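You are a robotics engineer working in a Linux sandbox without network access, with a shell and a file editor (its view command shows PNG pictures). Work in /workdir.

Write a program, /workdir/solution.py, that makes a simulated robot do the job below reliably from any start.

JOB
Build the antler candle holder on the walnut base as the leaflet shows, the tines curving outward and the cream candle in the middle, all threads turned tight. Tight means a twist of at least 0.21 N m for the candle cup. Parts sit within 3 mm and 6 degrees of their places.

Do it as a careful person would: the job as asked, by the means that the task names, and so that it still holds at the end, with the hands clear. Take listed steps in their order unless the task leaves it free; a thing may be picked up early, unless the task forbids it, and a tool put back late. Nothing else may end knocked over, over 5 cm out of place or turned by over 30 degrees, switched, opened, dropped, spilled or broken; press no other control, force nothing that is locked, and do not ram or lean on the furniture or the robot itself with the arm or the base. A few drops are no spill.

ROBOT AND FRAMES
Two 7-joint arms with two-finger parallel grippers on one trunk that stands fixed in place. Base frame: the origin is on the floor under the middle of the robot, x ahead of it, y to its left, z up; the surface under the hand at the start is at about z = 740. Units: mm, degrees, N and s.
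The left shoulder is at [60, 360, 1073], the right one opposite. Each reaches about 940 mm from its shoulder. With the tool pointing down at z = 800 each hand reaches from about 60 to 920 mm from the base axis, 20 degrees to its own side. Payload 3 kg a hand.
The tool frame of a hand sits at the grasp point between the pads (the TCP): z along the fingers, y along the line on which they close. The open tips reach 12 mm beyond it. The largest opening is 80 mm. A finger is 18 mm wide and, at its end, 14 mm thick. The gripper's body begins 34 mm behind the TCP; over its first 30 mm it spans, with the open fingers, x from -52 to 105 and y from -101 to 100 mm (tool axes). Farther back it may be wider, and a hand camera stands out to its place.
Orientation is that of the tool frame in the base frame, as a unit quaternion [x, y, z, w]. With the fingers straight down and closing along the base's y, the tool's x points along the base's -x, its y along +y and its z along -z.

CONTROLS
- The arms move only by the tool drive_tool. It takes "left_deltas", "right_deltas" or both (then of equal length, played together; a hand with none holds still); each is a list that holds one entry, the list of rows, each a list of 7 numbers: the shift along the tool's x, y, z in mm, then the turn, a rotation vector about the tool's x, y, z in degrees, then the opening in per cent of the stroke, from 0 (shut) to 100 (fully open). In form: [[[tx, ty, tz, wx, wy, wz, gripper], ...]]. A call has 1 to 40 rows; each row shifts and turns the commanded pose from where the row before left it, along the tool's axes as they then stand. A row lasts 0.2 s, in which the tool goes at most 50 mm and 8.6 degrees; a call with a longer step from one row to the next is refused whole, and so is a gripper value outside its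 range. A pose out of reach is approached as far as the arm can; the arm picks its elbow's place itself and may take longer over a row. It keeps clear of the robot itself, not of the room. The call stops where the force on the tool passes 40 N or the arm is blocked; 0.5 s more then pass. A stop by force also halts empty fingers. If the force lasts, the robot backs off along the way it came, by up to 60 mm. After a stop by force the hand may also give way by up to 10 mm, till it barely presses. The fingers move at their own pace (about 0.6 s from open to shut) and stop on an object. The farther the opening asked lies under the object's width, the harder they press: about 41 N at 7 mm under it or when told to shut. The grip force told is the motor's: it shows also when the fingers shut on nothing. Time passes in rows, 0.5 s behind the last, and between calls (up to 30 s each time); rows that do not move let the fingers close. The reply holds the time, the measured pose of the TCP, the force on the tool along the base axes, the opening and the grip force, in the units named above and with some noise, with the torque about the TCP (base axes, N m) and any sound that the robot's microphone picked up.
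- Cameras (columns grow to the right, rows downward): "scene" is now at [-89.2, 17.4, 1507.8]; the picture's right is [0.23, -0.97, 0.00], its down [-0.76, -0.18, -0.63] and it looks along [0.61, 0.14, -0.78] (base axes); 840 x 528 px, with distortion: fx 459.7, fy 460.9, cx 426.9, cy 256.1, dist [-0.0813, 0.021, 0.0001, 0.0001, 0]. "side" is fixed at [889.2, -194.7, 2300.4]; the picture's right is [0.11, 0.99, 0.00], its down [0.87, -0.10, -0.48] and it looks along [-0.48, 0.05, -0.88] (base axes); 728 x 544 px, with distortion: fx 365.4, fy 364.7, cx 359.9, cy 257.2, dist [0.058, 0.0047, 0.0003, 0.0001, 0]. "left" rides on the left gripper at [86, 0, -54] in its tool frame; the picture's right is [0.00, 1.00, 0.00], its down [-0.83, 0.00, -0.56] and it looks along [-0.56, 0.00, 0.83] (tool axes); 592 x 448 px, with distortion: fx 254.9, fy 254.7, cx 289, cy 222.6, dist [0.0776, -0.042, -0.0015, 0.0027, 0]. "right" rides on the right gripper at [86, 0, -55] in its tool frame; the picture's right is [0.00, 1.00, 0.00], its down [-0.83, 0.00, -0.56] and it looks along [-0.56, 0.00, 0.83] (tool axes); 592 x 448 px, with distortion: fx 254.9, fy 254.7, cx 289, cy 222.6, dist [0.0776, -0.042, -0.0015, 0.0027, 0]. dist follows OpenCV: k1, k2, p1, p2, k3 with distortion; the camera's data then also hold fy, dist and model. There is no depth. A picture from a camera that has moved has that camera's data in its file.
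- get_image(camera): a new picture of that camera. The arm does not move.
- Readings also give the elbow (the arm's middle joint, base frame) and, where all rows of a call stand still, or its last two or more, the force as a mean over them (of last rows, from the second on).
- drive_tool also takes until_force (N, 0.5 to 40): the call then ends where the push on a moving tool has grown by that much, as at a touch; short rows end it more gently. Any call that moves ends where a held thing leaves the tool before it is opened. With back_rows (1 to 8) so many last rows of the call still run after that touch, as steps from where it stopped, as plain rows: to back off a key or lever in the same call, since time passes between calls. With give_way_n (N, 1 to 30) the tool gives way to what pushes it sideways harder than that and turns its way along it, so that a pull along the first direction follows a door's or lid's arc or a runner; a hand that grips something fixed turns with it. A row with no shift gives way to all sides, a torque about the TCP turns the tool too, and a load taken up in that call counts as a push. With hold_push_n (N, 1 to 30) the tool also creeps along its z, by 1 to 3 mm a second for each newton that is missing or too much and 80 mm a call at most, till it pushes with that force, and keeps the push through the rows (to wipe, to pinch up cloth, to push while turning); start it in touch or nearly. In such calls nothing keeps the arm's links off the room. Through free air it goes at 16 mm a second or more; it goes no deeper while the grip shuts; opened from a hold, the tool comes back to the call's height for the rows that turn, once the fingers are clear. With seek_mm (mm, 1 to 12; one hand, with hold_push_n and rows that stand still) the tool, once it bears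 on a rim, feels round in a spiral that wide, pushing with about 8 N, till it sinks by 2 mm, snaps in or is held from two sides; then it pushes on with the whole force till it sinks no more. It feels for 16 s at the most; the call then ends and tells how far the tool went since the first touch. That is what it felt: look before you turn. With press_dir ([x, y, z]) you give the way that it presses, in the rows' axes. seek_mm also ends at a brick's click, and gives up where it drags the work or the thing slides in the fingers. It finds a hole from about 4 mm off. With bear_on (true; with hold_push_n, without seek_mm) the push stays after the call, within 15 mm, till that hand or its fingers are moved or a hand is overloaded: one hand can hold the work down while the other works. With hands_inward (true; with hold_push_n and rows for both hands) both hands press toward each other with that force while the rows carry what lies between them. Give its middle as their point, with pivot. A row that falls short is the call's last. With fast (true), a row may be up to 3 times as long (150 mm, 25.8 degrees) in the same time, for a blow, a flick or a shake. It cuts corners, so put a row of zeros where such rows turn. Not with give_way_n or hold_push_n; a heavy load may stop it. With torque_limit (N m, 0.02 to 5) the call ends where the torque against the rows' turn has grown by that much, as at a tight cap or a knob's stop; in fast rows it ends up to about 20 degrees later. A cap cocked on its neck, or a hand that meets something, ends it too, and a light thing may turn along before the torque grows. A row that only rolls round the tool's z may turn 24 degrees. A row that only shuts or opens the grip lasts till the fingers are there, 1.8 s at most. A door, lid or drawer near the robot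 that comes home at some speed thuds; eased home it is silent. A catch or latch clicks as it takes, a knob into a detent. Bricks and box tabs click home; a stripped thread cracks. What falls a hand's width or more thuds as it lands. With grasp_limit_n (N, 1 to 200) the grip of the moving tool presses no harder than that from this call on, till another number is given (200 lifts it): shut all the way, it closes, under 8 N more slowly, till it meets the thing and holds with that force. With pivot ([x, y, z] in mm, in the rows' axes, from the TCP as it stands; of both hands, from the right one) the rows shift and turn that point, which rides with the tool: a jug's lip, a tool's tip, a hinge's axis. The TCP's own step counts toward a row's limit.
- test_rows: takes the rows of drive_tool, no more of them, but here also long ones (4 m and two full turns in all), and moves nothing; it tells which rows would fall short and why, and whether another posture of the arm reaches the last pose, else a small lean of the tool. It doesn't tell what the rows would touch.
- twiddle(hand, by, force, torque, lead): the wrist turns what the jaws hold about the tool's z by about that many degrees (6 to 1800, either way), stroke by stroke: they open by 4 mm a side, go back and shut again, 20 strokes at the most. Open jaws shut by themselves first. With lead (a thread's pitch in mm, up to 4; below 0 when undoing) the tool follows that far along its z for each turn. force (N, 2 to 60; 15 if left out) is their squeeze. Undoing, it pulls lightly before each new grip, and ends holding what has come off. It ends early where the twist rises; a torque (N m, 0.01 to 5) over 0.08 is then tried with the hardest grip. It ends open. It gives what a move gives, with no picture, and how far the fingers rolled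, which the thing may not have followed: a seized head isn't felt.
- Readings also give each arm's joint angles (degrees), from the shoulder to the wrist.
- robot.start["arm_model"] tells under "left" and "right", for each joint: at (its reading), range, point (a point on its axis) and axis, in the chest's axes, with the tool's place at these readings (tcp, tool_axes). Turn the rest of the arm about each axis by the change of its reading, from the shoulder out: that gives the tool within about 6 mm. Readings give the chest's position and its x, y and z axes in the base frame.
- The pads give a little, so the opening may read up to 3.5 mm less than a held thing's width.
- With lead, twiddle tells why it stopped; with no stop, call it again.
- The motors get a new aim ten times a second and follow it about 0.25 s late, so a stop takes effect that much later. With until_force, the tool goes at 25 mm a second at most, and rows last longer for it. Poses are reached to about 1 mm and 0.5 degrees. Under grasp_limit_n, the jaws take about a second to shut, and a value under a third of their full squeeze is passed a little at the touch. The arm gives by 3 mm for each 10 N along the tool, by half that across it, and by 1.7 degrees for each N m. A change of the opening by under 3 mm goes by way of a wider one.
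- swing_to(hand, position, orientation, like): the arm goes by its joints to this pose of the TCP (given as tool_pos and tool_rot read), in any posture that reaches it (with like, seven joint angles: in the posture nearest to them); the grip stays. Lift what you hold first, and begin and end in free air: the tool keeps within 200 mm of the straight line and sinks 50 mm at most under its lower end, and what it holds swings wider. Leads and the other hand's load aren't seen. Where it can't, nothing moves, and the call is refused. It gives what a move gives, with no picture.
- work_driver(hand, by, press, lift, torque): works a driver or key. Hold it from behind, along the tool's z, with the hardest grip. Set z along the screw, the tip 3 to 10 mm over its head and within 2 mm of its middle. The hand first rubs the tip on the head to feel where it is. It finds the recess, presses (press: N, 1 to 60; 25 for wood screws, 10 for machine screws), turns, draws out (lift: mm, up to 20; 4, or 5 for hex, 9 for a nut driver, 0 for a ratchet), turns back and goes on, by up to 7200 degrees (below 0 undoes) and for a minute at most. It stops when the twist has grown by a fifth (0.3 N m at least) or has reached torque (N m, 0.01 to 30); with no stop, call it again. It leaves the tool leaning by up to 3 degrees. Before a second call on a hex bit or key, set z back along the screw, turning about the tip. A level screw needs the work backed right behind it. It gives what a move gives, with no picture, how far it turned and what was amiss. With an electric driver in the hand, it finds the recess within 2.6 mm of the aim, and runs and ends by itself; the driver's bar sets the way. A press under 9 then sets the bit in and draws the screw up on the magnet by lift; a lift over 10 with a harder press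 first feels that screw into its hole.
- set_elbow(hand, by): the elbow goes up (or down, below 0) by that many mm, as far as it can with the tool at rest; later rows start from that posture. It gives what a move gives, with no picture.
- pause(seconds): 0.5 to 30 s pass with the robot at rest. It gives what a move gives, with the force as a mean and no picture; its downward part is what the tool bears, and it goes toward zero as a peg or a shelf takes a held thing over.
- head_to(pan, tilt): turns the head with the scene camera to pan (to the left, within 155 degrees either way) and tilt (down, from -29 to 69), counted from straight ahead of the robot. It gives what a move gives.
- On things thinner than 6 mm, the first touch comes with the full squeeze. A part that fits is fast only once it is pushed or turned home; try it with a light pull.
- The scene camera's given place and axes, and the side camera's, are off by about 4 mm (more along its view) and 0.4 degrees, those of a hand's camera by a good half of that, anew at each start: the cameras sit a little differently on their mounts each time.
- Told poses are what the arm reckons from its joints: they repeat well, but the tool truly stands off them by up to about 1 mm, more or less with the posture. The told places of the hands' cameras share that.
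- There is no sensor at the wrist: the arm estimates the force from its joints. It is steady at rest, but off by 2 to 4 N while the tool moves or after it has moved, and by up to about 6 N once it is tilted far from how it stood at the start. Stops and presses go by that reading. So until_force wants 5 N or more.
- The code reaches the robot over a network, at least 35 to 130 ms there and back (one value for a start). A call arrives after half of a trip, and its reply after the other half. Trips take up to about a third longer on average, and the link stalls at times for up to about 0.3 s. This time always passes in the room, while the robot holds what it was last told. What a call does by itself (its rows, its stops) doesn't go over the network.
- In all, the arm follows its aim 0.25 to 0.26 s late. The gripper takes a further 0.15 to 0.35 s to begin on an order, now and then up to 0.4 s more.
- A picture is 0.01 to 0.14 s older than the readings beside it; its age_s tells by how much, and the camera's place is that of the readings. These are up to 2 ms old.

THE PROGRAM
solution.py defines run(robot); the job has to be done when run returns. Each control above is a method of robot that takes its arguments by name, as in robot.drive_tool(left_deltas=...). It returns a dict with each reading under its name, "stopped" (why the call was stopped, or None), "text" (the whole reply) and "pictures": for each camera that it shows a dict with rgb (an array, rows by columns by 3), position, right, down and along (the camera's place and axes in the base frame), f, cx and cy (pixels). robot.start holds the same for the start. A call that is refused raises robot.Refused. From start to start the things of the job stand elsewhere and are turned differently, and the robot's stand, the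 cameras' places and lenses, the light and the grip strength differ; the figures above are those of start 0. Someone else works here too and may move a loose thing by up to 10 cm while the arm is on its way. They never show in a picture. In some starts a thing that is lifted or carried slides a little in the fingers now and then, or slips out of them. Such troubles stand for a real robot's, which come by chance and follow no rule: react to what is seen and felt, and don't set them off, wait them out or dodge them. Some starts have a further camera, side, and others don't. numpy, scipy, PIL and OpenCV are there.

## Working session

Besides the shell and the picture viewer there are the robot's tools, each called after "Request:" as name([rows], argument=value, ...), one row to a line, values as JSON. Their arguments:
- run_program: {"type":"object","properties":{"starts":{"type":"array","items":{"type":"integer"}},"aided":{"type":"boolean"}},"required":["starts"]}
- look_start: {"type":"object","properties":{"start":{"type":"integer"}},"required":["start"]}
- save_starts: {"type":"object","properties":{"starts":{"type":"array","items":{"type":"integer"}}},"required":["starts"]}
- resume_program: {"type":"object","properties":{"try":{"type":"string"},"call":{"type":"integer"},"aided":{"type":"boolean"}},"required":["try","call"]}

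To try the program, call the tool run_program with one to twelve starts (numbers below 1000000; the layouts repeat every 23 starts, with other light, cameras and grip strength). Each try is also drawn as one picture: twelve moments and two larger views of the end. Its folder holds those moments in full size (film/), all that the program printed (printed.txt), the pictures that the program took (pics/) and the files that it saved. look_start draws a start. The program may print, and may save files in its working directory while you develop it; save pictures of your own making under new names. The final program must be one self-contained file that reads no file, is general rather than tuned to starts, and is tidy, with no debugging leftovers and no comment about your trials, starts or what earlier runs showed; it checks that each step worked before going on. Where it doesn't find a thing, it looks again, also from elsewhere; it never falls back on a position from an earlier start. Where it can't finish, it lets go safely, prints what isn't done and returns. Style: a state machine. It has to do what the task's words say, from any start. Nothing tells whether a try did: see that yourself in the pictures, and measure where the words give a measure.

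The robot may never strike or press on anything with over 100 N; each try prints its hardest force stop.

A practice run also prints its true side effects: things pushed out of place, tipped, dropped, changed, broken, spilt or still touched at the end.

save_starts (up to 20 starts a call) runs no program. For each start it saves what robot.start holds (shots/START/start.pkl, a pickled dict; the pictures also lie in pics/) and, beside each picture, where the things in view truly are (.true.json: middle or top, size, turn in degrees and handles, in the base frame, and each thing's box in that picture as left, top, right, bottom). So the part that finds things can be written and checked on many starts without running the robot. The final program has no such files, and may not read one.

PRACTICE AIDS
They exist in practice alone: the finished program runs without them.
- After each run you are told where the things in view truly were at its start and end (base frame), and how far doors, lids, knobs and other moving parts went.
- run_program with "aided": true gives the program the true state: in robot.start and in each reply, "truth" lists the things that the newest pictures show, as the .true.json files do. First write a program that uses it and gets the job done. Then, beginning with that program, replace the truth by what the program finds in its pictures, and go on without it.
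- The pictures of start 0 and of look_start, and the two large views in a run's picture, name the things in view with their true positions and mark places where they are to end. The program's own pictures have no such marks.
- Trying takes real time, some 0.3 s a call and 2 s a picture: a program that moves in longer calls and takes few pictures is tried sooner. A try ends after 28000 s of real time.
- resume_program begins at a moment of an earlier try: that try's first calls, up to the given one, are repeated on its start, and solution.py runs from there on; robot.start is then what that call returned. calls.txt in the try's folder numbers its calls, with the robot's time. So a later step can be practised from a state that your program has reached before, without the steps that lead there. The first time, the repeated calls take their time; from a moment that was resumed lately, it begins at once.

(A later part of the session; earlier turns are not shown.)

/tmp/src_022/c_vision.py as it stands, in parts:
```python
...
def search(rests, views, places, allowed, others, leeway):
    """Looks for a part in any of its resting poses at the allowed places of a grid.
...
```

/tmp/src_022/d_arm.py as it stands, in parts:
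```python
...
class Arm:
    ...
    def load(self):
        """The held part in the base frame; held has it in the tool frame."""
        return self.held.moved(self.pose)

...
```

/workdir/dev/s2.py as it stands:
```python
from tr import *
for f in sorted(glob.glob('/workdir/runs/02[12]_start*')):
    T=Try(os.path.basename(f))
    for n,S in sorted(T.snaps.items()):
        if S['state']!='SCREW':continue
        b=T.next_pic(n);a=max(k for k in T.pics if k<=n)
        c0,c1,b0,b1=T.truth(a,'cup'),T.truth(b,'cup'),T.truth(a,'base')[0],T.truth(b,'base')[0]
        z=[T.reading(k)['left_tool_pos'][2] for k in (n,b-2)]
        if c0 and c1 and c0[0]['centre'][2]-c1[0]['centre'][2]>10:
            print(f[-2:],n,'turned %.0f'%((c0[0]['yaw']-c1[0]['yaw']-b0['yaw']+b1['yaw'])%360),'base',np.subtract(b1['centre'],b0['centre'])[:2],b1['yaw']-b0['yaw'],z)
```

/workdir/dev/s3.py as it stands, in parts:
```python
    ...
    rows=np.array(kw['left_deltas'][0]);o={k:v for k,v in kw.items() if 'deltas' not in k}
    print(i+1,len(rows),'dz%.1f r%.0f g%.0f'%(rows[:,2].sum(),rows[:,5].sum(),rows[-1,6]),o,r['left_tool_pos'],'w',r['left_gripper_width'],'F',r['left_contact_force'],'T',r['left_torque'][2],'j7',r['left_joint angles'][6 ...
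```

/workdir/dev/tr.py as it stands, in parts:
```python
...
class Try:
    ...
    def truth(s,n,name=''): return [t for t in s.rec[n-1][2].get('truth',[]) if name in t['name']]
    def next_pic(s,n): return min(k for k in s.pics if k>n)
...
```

```bash
cd /workdir; cat dev/src/e_world.py; cat dev/c2.py
```

```text
# ----------------------------------------------------------------------------- the table

KIT = {BASE: 1, RACK: 1, RED: 2, CREAM: 1, PAN: 3, CUP: 3, SLEEVE: 3, CROWN: 1, TINE: 4}
CELL = 2.5
WALL_GAP = 16.5
LEAFLET_LEAN, LEAFLET_HEIGHT = 155.0, 270.0
CANDLE_DEPTH = 21.0
UPRIGHT = np.eye(4)
ON_ITS_SIDE, ON_ITS_BACK = (98.5, -98.5), (0, 35, -35)
FLAT_LEEWAY, FREE_LEEWAY = (4, 4, 0.1, 0, 0, 8), (6, 6, 8, 25, 25, 15)


def usual_rests(kind):
    """The ways a part is mostly found: (poses, leeway, the kind it is on or None for the table)."""
    rack_top, yaws = TABLE + RACK.height, range(0, 360, 15)
    if kind is TINE:
        for rolls in (ON_ITS_SIDE, ON_ITS_BACK):
            yield [rest for roll in rolls for rest in laid(TINE, tine_lying(roll), yaws)], FLAT_LEEWAY, None
        yield laid(TINE, UPRIGHT, yaws, rack_top - PEG_LENGTH, 0), FLAT_LEEWAY, RACK
        return
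    if kind in (RED, CREAM):
        yield laid(kind, UPRIGHT, [0], rack_top - CANDLE_DEPTH, CANDLE_DEPTH), FLAT_LEEWAY, RACK
    yield laid(kind, UPRIGHT, range(0, 180, 4) if kind in (BASE, RACK) else [0]), FLAT_LEEWAY, None


def fallen_rests(kind):
    """The usual ways, and those in which a part lies on the table after a fall."""
    yield from usual_rests(kind)
    if kind in (SLEEVE, CUP, RED, CREAM):
        yield laid(kind, turn(90 * X), range(0, 360, 15)), FLAT_LEEWAY, None
    if kind in (PAN, CUP):
        yield laid(kind, turn(180 * X), [0]), FLAT_LEEWAY, None


def odd_rests(kind):
    """All ways, with those in which a part leans on something or lies on it."""
    yield from fallen_rests(kind)
    if kind is TINE:
        tilts = [turn(pitch * X) @ tine_lying(roll) for pitch in (-45, -20, 0, 20, 45) for roll in ON_ITS_SIDE]
    else:
        tilts = [turn(pitch * X) for pitch in ((0, 30, 60) if kind in (PAN, CROWN) else (0, 65, 90, 115))]
    rests = [rest for tilt in tilts for rest in laid(kind, tilt, range(0, 360, 20))]
    for height in (8, 22, 36, 50):
        yield [rest.moved(shift((TABLE + height - rest.heart[2]) * Z)) for rest in rests], FREE_LEEWAY, None


def leaflet(front, back, sides):
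    """A leaflet on its stand, as a wedge."""
    corners = np.vstack([box((front, back), sides, (0, 8)),
                         box((front + LEAFLET_LEAN, back), sides, (LEAFLET_HEIGHT,))])
    return Thing(Kind("leaflet", [("paper", corners)], corners.mean(0), spacing=7.0), shift(TABLE * Z))


def height_cloud(places, heights):
    """Points on the top and the flanks of a height map."""
    lowest_beside = ndimage.minimum_filter(heights, 3)
    layers = [places[heights > 0] + np.outer(heights[heights > 0], Z)]
    for level in np.arange(6, heights.max(), 8.0):
        layers.append(places[(heights > level + 6) & (lowest_beside < level - 5)] + level * Z)
    return np.vstack(layers)


class World:
    """What is known of the table and of everything on it."""

    def __init__(self):
        self.standing = []
        self.built = []
        self.leaflets = []
        self.clutter = np.zeros((0, 3))
        self.places = self.green = self.usable = None
        self.back = self.edge = 0.0
        self.lengthwise = Y

    def of_kind(self, kind):
        return [thing for thing in self.standing if thing.kind is kind]

    @property
    def walls(self):
        """The x of the wall at the back and the y of the one at the left."""
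        return np.array([self.back, self.edge + WALL_GAP])

    @property
    def base(self):
        if not self.of_kind(BASE):
            raise Setback("the base is not to be seen")
        return self.of_kind(BASE)[0]

    @property
    def things(self):
        """Everything in the base frame; built holds the mounted parts in the walnut base's."""
        mounted = [part.moved(base.pose) for base in self.of_kind(BASE) for part in self.built]
        return self.standing + mounted + self.leaflets

    def besides(self, thing):
        return [other for other in self.things if other is not thing]

    def missing(self, kind):
        return KIT[kind] - sum(thing.kind is kind for thing in self.standing + self.built)

    def chart(self, views):
        """Finds the table's limits and the leaflets that lean at its back."""
        places = grid(np.arange(220, 1180, CELL), np.arange(-620, 900, CELL), TABLE)
        green = np.any([view.shows_table(places) for view in views], 0)
        x, y = places[..., 0], places[..., 1]
        self.edge = y[0, green[x[:, 0] < 800].mean(0) > 0.25].max()
        above = max(views, key=lambda view: view.pose[1, 3])
        strip = grid(np.arange(400, 900, CELL), self.edge + np.arange(-10, 10, 0.25), TABLE)
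        shown = above.shows_table(strip).sum(0)
        self.edge = strip[0, shown >= shown.max() / 2, 1].max()
        near, self.back = x[green.sum(1) > 30, 0][[0, -1]]
        on_table = (x > near) & (x < self.back - 10) & (y < self.edge)
        self.places, self.green, self.usable = places, green, on_table
        broad = cv2.morphologyEx((~green & (y < self.edge)).astype(np.uint8), cv2.MORPH_OPEN,
                                 np.ones((61, 61), np.uint8)) > 0
        fronts = np.where(broad | (x > self.back - 80), 0, x).max(0)
        labels, count = ndimage.label(fronts < self.back - 120)
        self.leaflets = [leaflet(np.percentile(fronts[span], 70) - 5, self.back, y[0, span][[0, -1]] + (-4, 4))
                         for span in (labels == label for label in range(1, count + 1))]

    def footprint(self, things, margin):
        """The cells of the table under these things and within a margin of them."""
        under = np.zeros(self.green.shape, np.uint8)
        for piece in (piece for thing in things for piece in thing.pieces):
            cells = np.round((piece - self.places[0, 0])[:, 1::-1] / CELL).astype(np.int32)
            cv2.fillConvexPoly(under, cv2.convexHull(cells), 1)
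        return cv2.distanceTransform(1 - under, cv2.DIST_L2, 3) <= margin / CELL

    def presence(self, thing, views):
        """How well the views bear out that a thing is still in its place; 1 if they don't show it."""
        others = self.besides(thing)
        near = [view for view in best_views(thing.heart, views, others)
                if norm(origin(view.pose) - thing.heart) < 2 * (view.pose[2, 3] - TABLE)]
        if not near:
            return 1.0
        masks = [view.open_to(thing.heart, others) for view in near]
        score, shown = likeness(thing, near, masks, box((-3, 0, 3), (-3, 0, 3), (0,)))
        return score.max() if shown.min() > 0.5 else 1.0

    def suspects(self, kind, views, ways, near=None):
        """Where the views may show a part that is not known yet: (confidence, thing), the best first."""
        found = []
        for rests, leeway, support in ways(kind) if self.missing(kind) else ():
            allowed = self.footprint(self.of_kind(support), 0) if support else self.usable
            bearers = (BASE, RACK) if leeway is FREE_LEEWAY else (support,)
            allowed = allowed & ~self.footprint([t for t in self.things if t.kind not in bearers], 0)
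            if near is not None:
                allowed &= norm((self.places - near)[..., :2], axis=2) < 70
            unlikely = 0.08 * (leeway is FREE_LEEWAY or rests[0].axis[2] < -0.9)
            found += [(confidence - unlikely, thing) for confidence, thing
                      in search(rests, views, self.places, allowed, self.things, leeway)]
        return sorted(found, key=lambda find: -find[0])

    def is_new(self, thing):
        return all(thing.overlap(other) < 0.45 for other in self.things)

    def find_missing(self, kind, views, ways, near=None):
        """Searches the views for those parts of a kind whose place is not known; tells whether it found any."""
        before = self.missing(kind)
        enough = {TINE: 0.54, BASE: max(0.42, 0.62 - 0.03 * len(self.built))}.get(kind, 0.62)
        for confidence, thing in self.suspects(kind, views, ways, near):
            if confidence > enough and self.missing(kind) and self.is_new(thing):
                if kind is BASE:
                    thing.pose = thing.pose @ turn(180 * (thing.pose[:3, 0] @ self.lengthwise < 0) * Z)
                    self.lengthwise = thing.pose[:3, 0]
                self.standing.append(thing)
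        if self.missing(kind) < before:
            self.find_missing(kind, views, ways, near)
        return self.missing(kind) < before

    def update(self, views, ways):
        """Takes in views of the whole table. What is doubtful, and the light rack, is searched for anew."""
        presence = {thing: self.presence(thing, views) for thing in self.standing}
        self.standing = [thing for thing in self.standing if presence[thing] > 0.2]
        for kind in KIT:
            doubtful = [thing for thing in self.of_kind(kind) if presence[thing] < 0.4 or kind is RACK]
            self.standing = [thing for thing in self.standing if thing not in doubtful]
            self.find_missing(kind, views, ways)
            self.standing += [thing for thing in doubtful if self.is_new(thing)][:self.missing(kind)]
        self.map_clutter(views)

    def map_clutter(self, views):
        """Takes whatever else hides the table for an obstacle, as tall as the views allow."""
        strange = self.usable & ~self.green & ~self.footprint(self.things, 8)
        strange = ndimage.binary_opening(ndimage.binary_fill_holes(strange), iterations=2)
        pieces = [piece for thing in self.things if thing not in self.leaflets for piece in thing.pieces]
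        known = [view.open - view.open_past(pieces) for view in views]
        heights = np.zeros(strange.shape)
        labels, count = ndimage.label(strange)
        breadth = 2 * CELL * ndimage.distance_transform_edt(strange)
        for blob in (labels == label for label in range(1, count + 1)):
            column, height = self.places[blob], 0.0
            while len(column) and height < 3 * breadth[blob].max() and breadth[blob].max() < 90:
                height += 10
                for view, mask in zip(views, known):
                    raised = column + height * Z
                    column = column[~view.shows_table(raised) & (view.read(mask, view.project(raised)) == 0)]
            heights[ndimage.binary_dilation(blob, iterations=2)] = height + 10 if height else LEAFLET_HEIGHT
        self.clutter = height_cloud(self.places[::3, ::3], heights[::3, ::3])

    def cloud(self, without=None):
        return np.vstack([self.clutter] + [thing.cloud for thing in self.besides(without)])

    def relief(self, without=None):
        """For each cell of the table, the height of what stands on it."""
        heights = np.zeros(self.green.shape)
        points = self.cloud(without) - self.places[0, 0]
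        cells = np.round(points[:, :2] / CELL).astype(int).clip(0, np.subtract(heights.shape, 1))
        np.maximum.at(heights, tuple(cells.T), points[:, 2] + 0.1)
        return ndimage.grey_closing(heights, 5)

    def lookup(self, cells):
        """A function that reads a map of the table at any places."""
        cells = np.float32(cells)
        return lambda places: View.read(cells, (places - self.places[0, 0])[..., 1::-1] / CELL)

    def room(self, without=None, height=0.0):
        """A function that tells how far places are from the walls and from all that is over a height."""
        taken = (self.places[..., :2] > self.walls).any(2) | (self.relief(without) > height)
        distance = ndimage.distance_transform_edt
        return self.lookup(CELL * (distance(~taken) - distance(taken) + taken))

    def sieve(self, without):
        """A function that tells roughly which of many poses are in reach and leave room for the hand's body."""
        relief = self.lookup(self.relief(without))

        def clear(poses):
            axes = poses[:, :3, 2]
            knuckles = poses[:, :3, 3] - WRIST_BACK * axes - SHOULDERS[:, None]
            stretches = np.hypot((knuckles * axes).sum(2), norm(np.cross(knuckles, axes), axis=2) - WRIST_ASIDE)
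            kept = np.flatnonzero(stretches.min(0) < LONGEST_STRETCH)
            for point in BODY_EDGES:
                at = poses[kept, :3] @ np.r_[point, 1]
                kept = kept[(at[:, 2] > TABLE + 1 + relief(at)) & (at[:, :2] < self.walls - 1.5).all(1)]
            return kept

        return clear

    def free_spots(self, least):
        """Places on the open table that have this much room all round, and the room they have."""
        spots = self.places[::8, ::8][ndimage.binary_erosion(self.usable[::8, ::8], iterations=4)]
        return [(spot, room) for spot, room in zip(spots, self.room()(spots)) if room > least]
from tr import *
import collections
def fill(thing,view,others):
    own=view.open_to(thing.heart,others)&~view.open_past(thing.pieces)
    own=cv2.erode(own&1,np.ones((7,7),np.uint8))>0
    return view.colour(thing.kind.colour)[own].mean() if own.sum()>100 else np.nan
def fill(thing,view,others):
    px=view.project(thing.cloud[thing.kind.cloud[:,2]>thing.sunk]);seen=view.read(view.open_to(thing.heart,others),px)>0
    return view.read(view.colour(thing.kind.colour),px)[seen].mean() if seen.sum()>30 else np.nan
def conf(t,v,others):
    place=t.pose.copy();yaws=(0,8,-8,16,-16,26,-26) if t.kind is TINE else [0]
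    ag,t=best_fit([Thing(t.kind,place@turn(y*Z),t.sunk) for y in yaws],[v],SEAT_LEEWAY,others,frame=place)
    return (ag+likeness(t,[v],[v.open_to(t.heart,others)])[0][0])/2
R=collections.defaultdict(list)
for f in sys.argv[1:]:
    T=Try(os.path.basename(f))
    for l in open(T.f+'/log.txt'):
        if not l.startswith('== check'):continue
        c=int(l.split()[-3]);j=T.job(c);w=j.world;seat=j.seats[0];b=T.next_pic(c);a=max(k for k in T.pics if k<=c)
        part=Thing(seat.kind,seat.pose,seat.depth if seat.kind in(RED,CREAM) else 0.)
        try:
            va=T.view(a,j);held=j.left.held.moved(va.tool);j.find_base(va,w.base.heart,[held]);t=part.moved(w.base.pose)
            neg=conf(t,va,w.things+[held])
            j.left.held=None;vb=T.view(b,j);w.built.append(part);ag,seen=j.see_mounted(vb);w.built.pop();t=part.moved(w.base.pose)
            R[seat.kind.name].append((conf(t,vb,w.things),neg,ag,likeness(t,[vb],[vb.open_to(t.heart,w.things)])[0][0]))
        except Exception as e: print(f,c,repr(e))
for k,v in R.items():
    v=np.array(v);print(k,len(v),'pos',np.sort(v[:,0])[:5],'neg',-np.sort(-v[:,1])[:5])
```

```bash
cd /workdir/dev; cat > s4.py <<'E'
import glob,pickle,re,sys,collections
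for f in sorted(glob.glob('/workdir/runs/'+sys.argv[1]+'_start*')):
    try: st,rec=pickle.load(open(f+'/rec.pkl','rb'))
    except Exception: continue
    out=[]
    for a,k,r in rec:
        if 'torque_limit' in k:
            m=re.search(r'row (\d+)',r['stopped'] or '');out.append(('F' if k['torque_limit']>.3 else 'p')+(m.group(1) if m else '-'))
    print(f[-11:],' '.join(out))
E
python s4.py '02[012]'; grep -n "^CUP\|^SLEEVE\|^PAN\|^CROWN\|^RED" -A2 src/b_shapes.py
```

```text
/020_start1 
020_start11 
020_start12 
020_start14 
020_start15 
020_start20 
/020_start6 
/020_start8 
021_start47 F12 p3 F4 p4 F16 p2
021_start50 F- p3 F7 p2 F3 p3
021_start52 F3 p8 F2 p2 F3 p3
021_start54 F3 p2 F3 p3 F3 p3
021_start55 F2 p3 F3 p3 F3 p2
021_start57 F3 p2 F3 p2 F12 p2
021_start58 F8 p3 F3 p3
021_start60 F3 p2 F9 p2 F3 p3
021_start61 F7 p2 F4 p2 F4 p3
021_start64 F8 p2 F7 p3 F3 p2
021_start65 F3 p3 F10 p3 F6 p2
021_start66 F3 p3 F2 p2 F3 p2
022_start69 F3 p2 F- p5 F14 p3
022_start71 F- p6 F9 p10 F6 p3
022_start72 F3 p2 F- p- F8 p3
022_start74 F16 p3 F16 p3 F12 p7
022_start76 F3 p2 F2 p3 F3 p2
022_start79 F12 p3 F3 p3 F3 p2
022_start81 F- p11 F9 p3 F- p4
022_start82 F3 p2 F3 p2 F3 p3
022_start83 F2 p2 F3 p3 F3 p2
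022_start85 F3 p3 F3 p3 F- p3
022_start86 F9 p3 F5 p3 F3 p2
022_start88 F3 p2 F2 p2 F2 p3
57:CROWN = Kind("crown", [("bone", lathe((16.5, 0), (23, 13), (16.5, 26)))], heart=15 * Z,
58-             marks=[(26.3 * Z, 4.4, 1), (26.3 * Z, 9.6, 1)], width=45)
59:SLEEVE = Kind("sleeve", [("bone", lathe((15, 0), (15, 34)))], heart=20 * Z,
60-              marks=[(34.3 * Z, 4.4, 1), (34.3 * Z, 9.2, 1)], width=29.7)
61:PAN = Kind("pan", [("brass", lathe((21, 0), (24.5, 3), (28, 11)))], heart=(12, 0, 5),
62-           marks=[(3.3 * Z, 4.3, 1), (0 * Z, 4.3, -1)], width=54.5)
63:CUP = Kind("cup", [("brass", lathe((14, 11), (14, 30))), ("brass", lathe((15, 30), (15, 32))),
64-                   ("brass", lathe((9.5, 0), (9.5, 11)))],
65-           heart=21 * Z, marks=[(32 * Z, 11.8, 1)], width=29)
--
67:RED, CREAM = candle("red candle", "red"), candle("cream candle", "cream")
68-
69-
```

```bash
cd /workdir/dev; cat > s5.py <<'E'
from tr import *
import re
for f in sorted(glob.glob('/workdir/runs/'+sys.argv[1]+'_start*')):
    T=Try(os.path.basename(f))
    for n,S in sorted(T.snaps.items()):
        if S['state']!='SCREW':continue
        try:b=T.next_pic(n)
        except ValueError: continue
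        a=max(k for k in T.pics if k<=n);b0,b1=T.truth(a,'base')[0],T.truth(b,'base')[0];out=[];tot=0
        for i in range(n,b):
            _,k,r=T.rec[i]
            if 'torque_limit' in k:
                m=re.search(r'row (\d+)',r['stopped'] or '');tot+=int(m.group(1)) if m else 16
                out.append(('F' if k['torque_limit']>.3 else 'p')+(m.group(1) if m else '-')+'(%.2f %.2f %.2f)'%tuple(T.rec[q][2]['left_torque'][2] for q in(i-1,i,i+1)))
        if tot>=int(sys.argv[2]):print(f[-2:],'seat',17-S['n'],'base yaw',round(b1['yaw']-b0['yaw']),np.subtract(b1['centre'],b0['centre'])[:2],*out)
E
python s5.py '02[12]' 12; python - <<'E'
import pickle
st,rec=pickle.load(open('/workdir/runs/022_start81/rec.pkl','rb'))
print([r['stopped'] for a,k,r in rec if 'torque_limit' in k])
E
```

```text
47 seat 7 base yaw -1 [2. 1.] F12(0.15 -0.11 0.16) p3(0.18 0.12 0.02)
47 seat 9 base yaw -1 [0. 1.] F16(0.09 -0.01 -0.02) p2(0.00 0.02 0.01)
50 seat 7 base yaw 0 [2. 2.] F-(0.24 0.19 0.07) p3(-0.02 0.05 0.19)
57 seat 9 base yaw -2 [0. 1.] F12(0.10 -0.11 0.13) p2(-0.07 0.16 0.08)
65 seat 8 base yaw -1 [ 0. -1.] F10(0.02 0.17 0.03) p3(-0.04 -0.11 0.07)
69 seat 8 base yaw -1 [-1. -2.] F-(0.14 0.20 0.12) p5(0.14 0.14 0.21)
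69 seat 9 base yaw -1 [0. 1.] F14(0.09 0.13 0.06) p3(0.02 -0.07 0.09)
71 seat 7 base yaw -1 [ 1. -1.] F-(0.09 0.32 0.25) p6(0.25 0.21 0.01)
71 seat 8 base yaw -1 [-1. -1.] F9(0.19 0.42 0.31) p10(0.16 -0.10 0.04)
72 seat 8 base yaw -10 [ 24. -35.] F-(-0.03 0.26 0.02) p-(0.03 0.08 -0.05)
74 seat 7 base yaw -1 [ 0. -1.] F16(0.12 0.08 0.11) p3(0.12 0.10 0.10)
74 seat 8 base yaw -1 [-1. -1.] F16(0.00 0.07 0.10) p3(0.03 0.11 0.11)
74 seat 9 base yaw -1 [ 0. -1.] F12(-0.06 0.23 0.35) p7(0.32 0.14 0.24)
79 seat 7 base yaw 0 [1. 1.] F12(-0.01 -0.18 0.06) p3(0.05 -0.06 0.00)
81 seat 7 base yaw 0 [1. 0.] F-(-0.19 0.19 -0.10) p11(0.19 -0.18 -0.08)
81 seat 8 base yaw -1 [-1.  1.] F9(-0.10 -0.11 -0.07) p3(-0.09 -0.27 -0.12)
81 seat 9 base yaw -1 [2. 0.] F-(-0.20 0.06 -0.18) p4(0.03 -0.40 -0.27)
85 seat 9 base yaw -2 [0. 1.] F-(-0.19 0.46 -0.04) p3(0.25 -0.29 -0.08)
86 seat 7 base yaw -1 [-1. -2.] F9(-0.25 -0.02 -0.05) p3(-0.04 -0.22 -0.14)
[None, 'stopped in row 11 (left hand): the torque grew by the amount asked; the commanded pose is now the measured one', 'stopped in row 9 (left hand): the torque grew by the amount asked; the commanded pose is now the measured one', 'stopped in row 3 (left hand): the torque grew by the amount asked; the commanded pose is now the measured one', None, 'stopped in row 4 (left hand): the torque grew by the amount asked; the commanded pose is now the measured one']
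```

```bash
cd /workdir/dev; python s2.py; python - <<'E'
import pickle
st,rec=pickle.load(open('/workdir/runs/022_start81/rec.pkl','rb'))
i=[i for i,(a,k,r) in enumerate(rec) if 'torque_limit' in k][0]
print(rec[i][2].keys());print(rec[i][2].get('text'))
print([t for t in rec[i][2].get('truth',[]) if 'cup' in t['name']])
E
cat tap.py; ls /workdir/runs | tr '\n' ' '
```

```text
47 357 turned 21 base [0. 1.] -1.0 [875.2, 866.7]
50 274 turned 20 base [-1. -1.] -1.0 [847.9, 840.3]
52 260 turned 19 base [0. 0.] -1.0 [848.1, 841.1]
54 192 turned 20 base [ 0. -2.] -1.0 [848.0, 837.8]
55 233 turned 19 base [-1. -3.] -1.0 [848.4, 839.9]
57 281 turned 22 base [0. 1.] -2.0 [873.1, 865.6]
60 231 turned 20 base [-2. -2.] 0.0 [847.5, 839.4]
61 189 turned 20 base [ 1. -1.] -1.0 [847.2, 839.8]
64 301 turned 20 base [0. 1.] -1.0 [848.3, 840.4]
65 237 turned 21 base [ 0. -1.] -1.0 [847.7, 839.8]
66 195 turned 19 base [-1. -2.] -1.0 [848.0, 838.6]
69 396 turned 27 base [0. 1.] -1.0 [873.4, 863.0]
71 302 turned 19 base [-1. -1.] -1.0 [847.6, 840.0]
72 234 turned 20 base [ 1. -1.] -1.0 [847.9, 837.7]
74 190 turned 18 base [ 0. -1.] -1.0 [847.0, 839.0]
76 294 turned 21 base [ 0. -1.] -1.0 [873.8, 866.3]
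79 170 turned 20 base [1. 1.] 0.0 [848.5, 840.7]
81 351 turned 22 base [2. 0.] -1.0 [873.8, 865.9]
82 349 turned 21 base [0. 1.] -1.0 [873.9, 864.0]
83 241 turned 21 base [-1.  0.] -1.0 [848.1, 837.8]
85 224 turned 21 base [0. 0.] -2.0 [848.3, 837.6]
86 345 turned 22 base [-1.  0.] -3.0 [874.4, 866.4]
88 195 turned 22 base [1. 2.] -1.0 [848.0, 838.4]
dict_keys(['stopped', 'text', 't', 'left_tool_pos', 'left_tool_rot', 'left_contact_force', 'left_torque', 'left_gripper_width', 'left_gripper_force', 'left_joint angles', 'left_elbow', 'right_tool_pos', 'right_tool_rot', 'right_contact_force', 'right_torque', 'right_gripper_width', 'right_gripper_force', 'right_joint angles', 'right_elbow', "left joints allow a turn about the tool's z of", 'chest position', 'chest axes', 'head pan, tilt', 'truth'])
t: 410.2
left_tool_pos: [602.7, -17.4, 837.2]
left_tool_rot: [0.752, 0.659, 0.0, 0.001]
left_contact_force: [-1.7, -3.4, 6.4]
left_torque: [0.16, 0.28, 0.19]
left_gripper_width: 30.0
left_gripper_force: 28.7
left_joint angles: [13.6, 39.8, 23.5, 100.7, -21.5, 43.8, -49.7]
left_elbow: [305.2, 266.9, 1267.0]
right_tool_pos: [389.7, -520.3, 1020.0]
right_tool_rot: [-0.001, 1.0, 0.0, 0.0]
right_contact_force: [0.3, -0.1, -0.8]
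right_torque: [0.19, -0.02, -0.11]
right_gripper_width: 80.2
right_gripper_force: 0.0
right_joint angles: [-22.5, -28.6, -3.4, 155.2, -2.0, 53.4, -24.4]
right_elbow: [-14.9, -334.0, 1390.0]
left joints allow a turn about the tool's z of: [180.0, -210.0]
chest position: [-0.3, -0.0, 1073.0]
chest axes: [[1.0, 0.0, 0.0003], [0.0, 1.0, 0.0001], [-0.0003, -0.0001, 1.0]]
head pan, tilt: [4.3, 49.9]
[{'name': 'candle cup', 'centre': [913.0, 364.0, 756.0], 'size': [30.0, 30.0, 32.0], 'yaw': -95.0, 'tilt': 0, 'foot_top_z': [740.0, 772.0]}]

# ===== development wrapper
import pickle,time,traceback,os
np.set_printoptions(suppress=True,precision=1,linewidth=200)
def log(*a):
    with open('log.txt','a') as f: print(*a,file=f)
class Tap:
    def __init__(s,robot): s._r=robot;s.start=robot.start;s.Refused=robot.Refused;s.n=0;s.rec=[];s.truth=None;s.t=0;s.last=robot.start
    def __getattr__(s,name):
        if name.startswith('_'): raise AttributeError(name)
        def call(**k):
            try: r=getattr(s._r,name)(**k)
            except s.Refused as e: log('!! refused',name,str(e)[:300]);raise
            s.n+=1;s.rec.append((name,k,{a:b for a,b in r.items() if a!='pictures'}))
            if name=='get_image': s.truth=r.get('truth');log(s.n,'pic',k['camera']);return r
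            s.t=r['t'];s.last=r
            extra=[l[:110] for l in r['text'].split('\n') if not l.startswith(('left_','right_','left joints','right joints','chest','head','t:','stops so'))]
            for h in('left','right'):
                if h+'_deltas' in k or k.get('hand')==h or (name=='pause' and h=='left'):
                    log(s.n,h[0],name[:3],len(k.get(h+'_deltas',[[]])[0]),*['%s=%s'%(a[:9],b) for a,b in k.items() if 'deltas' not in a and name!='swing_to'],'t',r['t'],'p',np.array(r[h+'_tool_pos']),'F',np.round(r[h+'_contact_force']).astype(int),'Tz',r[h+'_torque'][2],'w',r[h+'_gripper_width'],round(r[h+'_gripper_force']),'q',*np.round(r[h+'_joint angles']).astype(int),'ey',round(r[h+'_elbow'][1]),*extra)
            return r
        return call
003_start0 004_start0 005_start0 006_start0 006_start20 006_start21 006_start4 006_start7 006_start8 007_start0 007_start23 007_start3 007_start46 008_start46 009_start46 010_start1 010_start2 010_start3 010_start5 011_start10 011_start11 011_start12 011_start13 011_start14 011_start15 011_start16 011_start17 011_start18 011_start19 011_start6 011_start9 012_start2 012_start22 013_start10 013_start3 014_start13 014_start18 014_start2 014_start3 015_start3 016_start10 016_start13 016_start17 016_start2 016_start3 016_start5 017_start0 017_start20 017_start21 017_start22 017_start4 017_start7 017_start8 017_start9 018_start25 018_start26 018_start27 018_start30 018_start33 018_start36 018_start39 018_start45 019_start8 020_start1 020_start11 020_start12 020_start14 020_start15 020_start20 020_start6 020_start8 021_start47 021_start50 021_start52 021_start54 021_start55 021_start57 021_start58 021_start60 021_start61 021_start64 021_start65 021_start66 022_start69 022_start71 022_start72 022_start74 022_start76 022_start79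 022_start81 022_start82 022_start83 022_start85 022_start86 022_start88 
```

```bash
cd /workdir/dev; grep -n "def likeness" -A22 src/c_vision.py; grep -n "def best_fit" -A22 src/c_vision.py; grep -n "def mounting_stations" -B22 -A14 src/f_plan.py
```

```text
226:def likeness(thing, views, masks, offsets=np.zeros((1, 3))):
227-    """For each offset, how well the colours bear out a thing's silhouette and how much is in view."""
228-    total = count = shown = 0
229-    for view, mask in zip(views, masks):
230-        lines = [line[1:] for line in outline(thing, view, 4.0) if line[0] == thing.kind.colour]
231-        points, normals = (np.concatenate(column) for column in zip(*lines))
232-        slide = view.project(thing.heart + offsets) - view.project(thing.heart)
233-        pixels = view.project(points) + slide[:, None]
234-        scale = view.lens[0, 0] / apply(inv(view.pose), thing.heart)[2]
235-        margin = normals * max(2.0, 2.5 * scale, 0.05 * (thing.kind.radius - 30) * scale)
236-        inner, outer = pixels - margin, pixels + 1.4 * margin
237-        own, table = view.colour(thing.kind.colour), view.colour("table")
238-        seen = view.read(mask, inner) * view.read(mask, outer)
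239-        score = view.read(own, inner) * (1 - 0.8 * view.read(own, outer)) - view.read(table, inner)
240-        total, count, shown = total + (seen * score).sum(1), count + seen.sum(1), max(shown, len(points))
241-    return total / np.maximum(count, 0.5 * shown + 1), count / (shown + 1)
242-
243-
244-def locate(thing, views, leeway, others, radius=9.0):
245-    """Finds a thing again near where it was; returns the confidence, a half if it is hidden."""
246-    masks = [view.open_to(thing.heart, others) for view in views]
247-    if likeness(thing, views, masks)[1][0] < 0.3:
248-        return 0.5
217:def best_fit(guesses, *arguments, doubt=0.0, **options):
218-    """Fits several guesses of a thing, the likeliest first; returns the best (agreement, thing).
219-
220-    Any but the first has to agree better by doubt.
221-    """
222-    return max(((fit(thing, *arguments, **options) - 0.02 * rank - doubt * (rank > 0), thing)
223-                for rank, thing in enumerate(guesses)), key=lambda pair: pair[0])
224-
225-
226-def likeness(thing, views, masks, offsets=np.zeros((1, 3))):
227-    """For each offset, how well the colours bear out a thing's silhouette and how much is in view."""
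228-    total = count = shown = 0
229-    for view, mask in zip(views, masks):
230-        lines = [line[1:] for line in outline(thing, view, 4.0) if line[0] == thing.kind.colour]
231-        points, normals = (np.concatenate(column) for column in zip(*lines))
232-        slide = view.project(thing.heart + offsets) - view.project(thing.heart)
233-        pixels = view.project(points) + slide[:, None]
234-        scale = view.lens[0, 0] / apply(inv(view.pose), thing.heart)[2]
235-        margin = normals * max(2.0, 2.5 * scale, 0.05 * (thing.kind.radius - 30) * scale)
236-        inner, outer = pixels - margin, pixels + 1.4 * margin
237-        own, table = view.colour(thing.kind.colour), view.colour("table")
238-        seen = view.read(mask, inner) * view.read(mask, outer)
239-        score = view.read(own, inner) * (1 - 0.8 * view.read(own, outer)) - view.read(table, inner)
296-    """Yields (cost, thing) for the ways to leave a held part over the origin, nearly as it rests."""
297-    x, _, z = held.axis
298-    best = wrap(2 * heading((x, z))) / 2 if held.kind is TINE else heading((-z, x))
299-    for lean in {np.clip(best, -most, most) for most in (80, 60, 45, 30)}:
300-        for rest in laid(held.kind, DOWN @ turn(lean * Y) @ held.pose, range(0, 360, 30)):
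301-            body = apply(rest.pose @ inv(held.pose), hand_corners(0)[-8 * len(BODY_BOXES):])
302-            lift = max(0, TABLE + 7 - body[:, 2].min())
303-            yield 0.4 * abs(best - lean) + lift, rest.moved(shift(lift * Z))
304-
305-
306-def mounting_poses(seat, base, held):
307-    """Yields (cost, pose) for the tool's poses that put a held part in its seat."""
308-    for yaw in [0] if held.kind is TINE else range(0, 360, 15):
309-        pose = base.pose @ seat.pose @ turn(yaw * Z) @ inv(held.pose)
310-        yield 3 * abs(pose[:3, 0] @ base.pose[:3, 0]), pose
311-
312-
313-def drop_height(seat, held):
314-    """How far over its seat a part has to be let go, lest the stud meet the palm."""
315-    return max(0.0, seat.depth - origin(held.pose)[2] - 29)
316-
317-
318:def mounting_stations(seat, held, pose, opening):
319-    return [(shift(height * Z) @ pose, opening) for height in (drop_height(seat, held), seat.depth + 25)]
320-
321-
322-def overhead(x, y, yaw=0.0, height=370.0):
323-    """The tool's pose that puts the hand's camera over a place, looking steeply down."""
324-    tool = turn(yaw * Z) @ turn(15 * Y) @ DOWN
325-    return shift((x, y, TABLE + height) - apply(tool, origin(CAMERA_MOUNT))) @ tool
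326-
327-
328-def facing(point, distance, yaw, lean):
329-    """The tool's pose from which the hand's camera looks straight at a point."""
330-    tool = turn(yaw * Z) @ DOWN @ turn(lean * Y)
331-    return shift(point - apply(tool @ CAMERA_MOUNT, distance * Z)) @ tool
```

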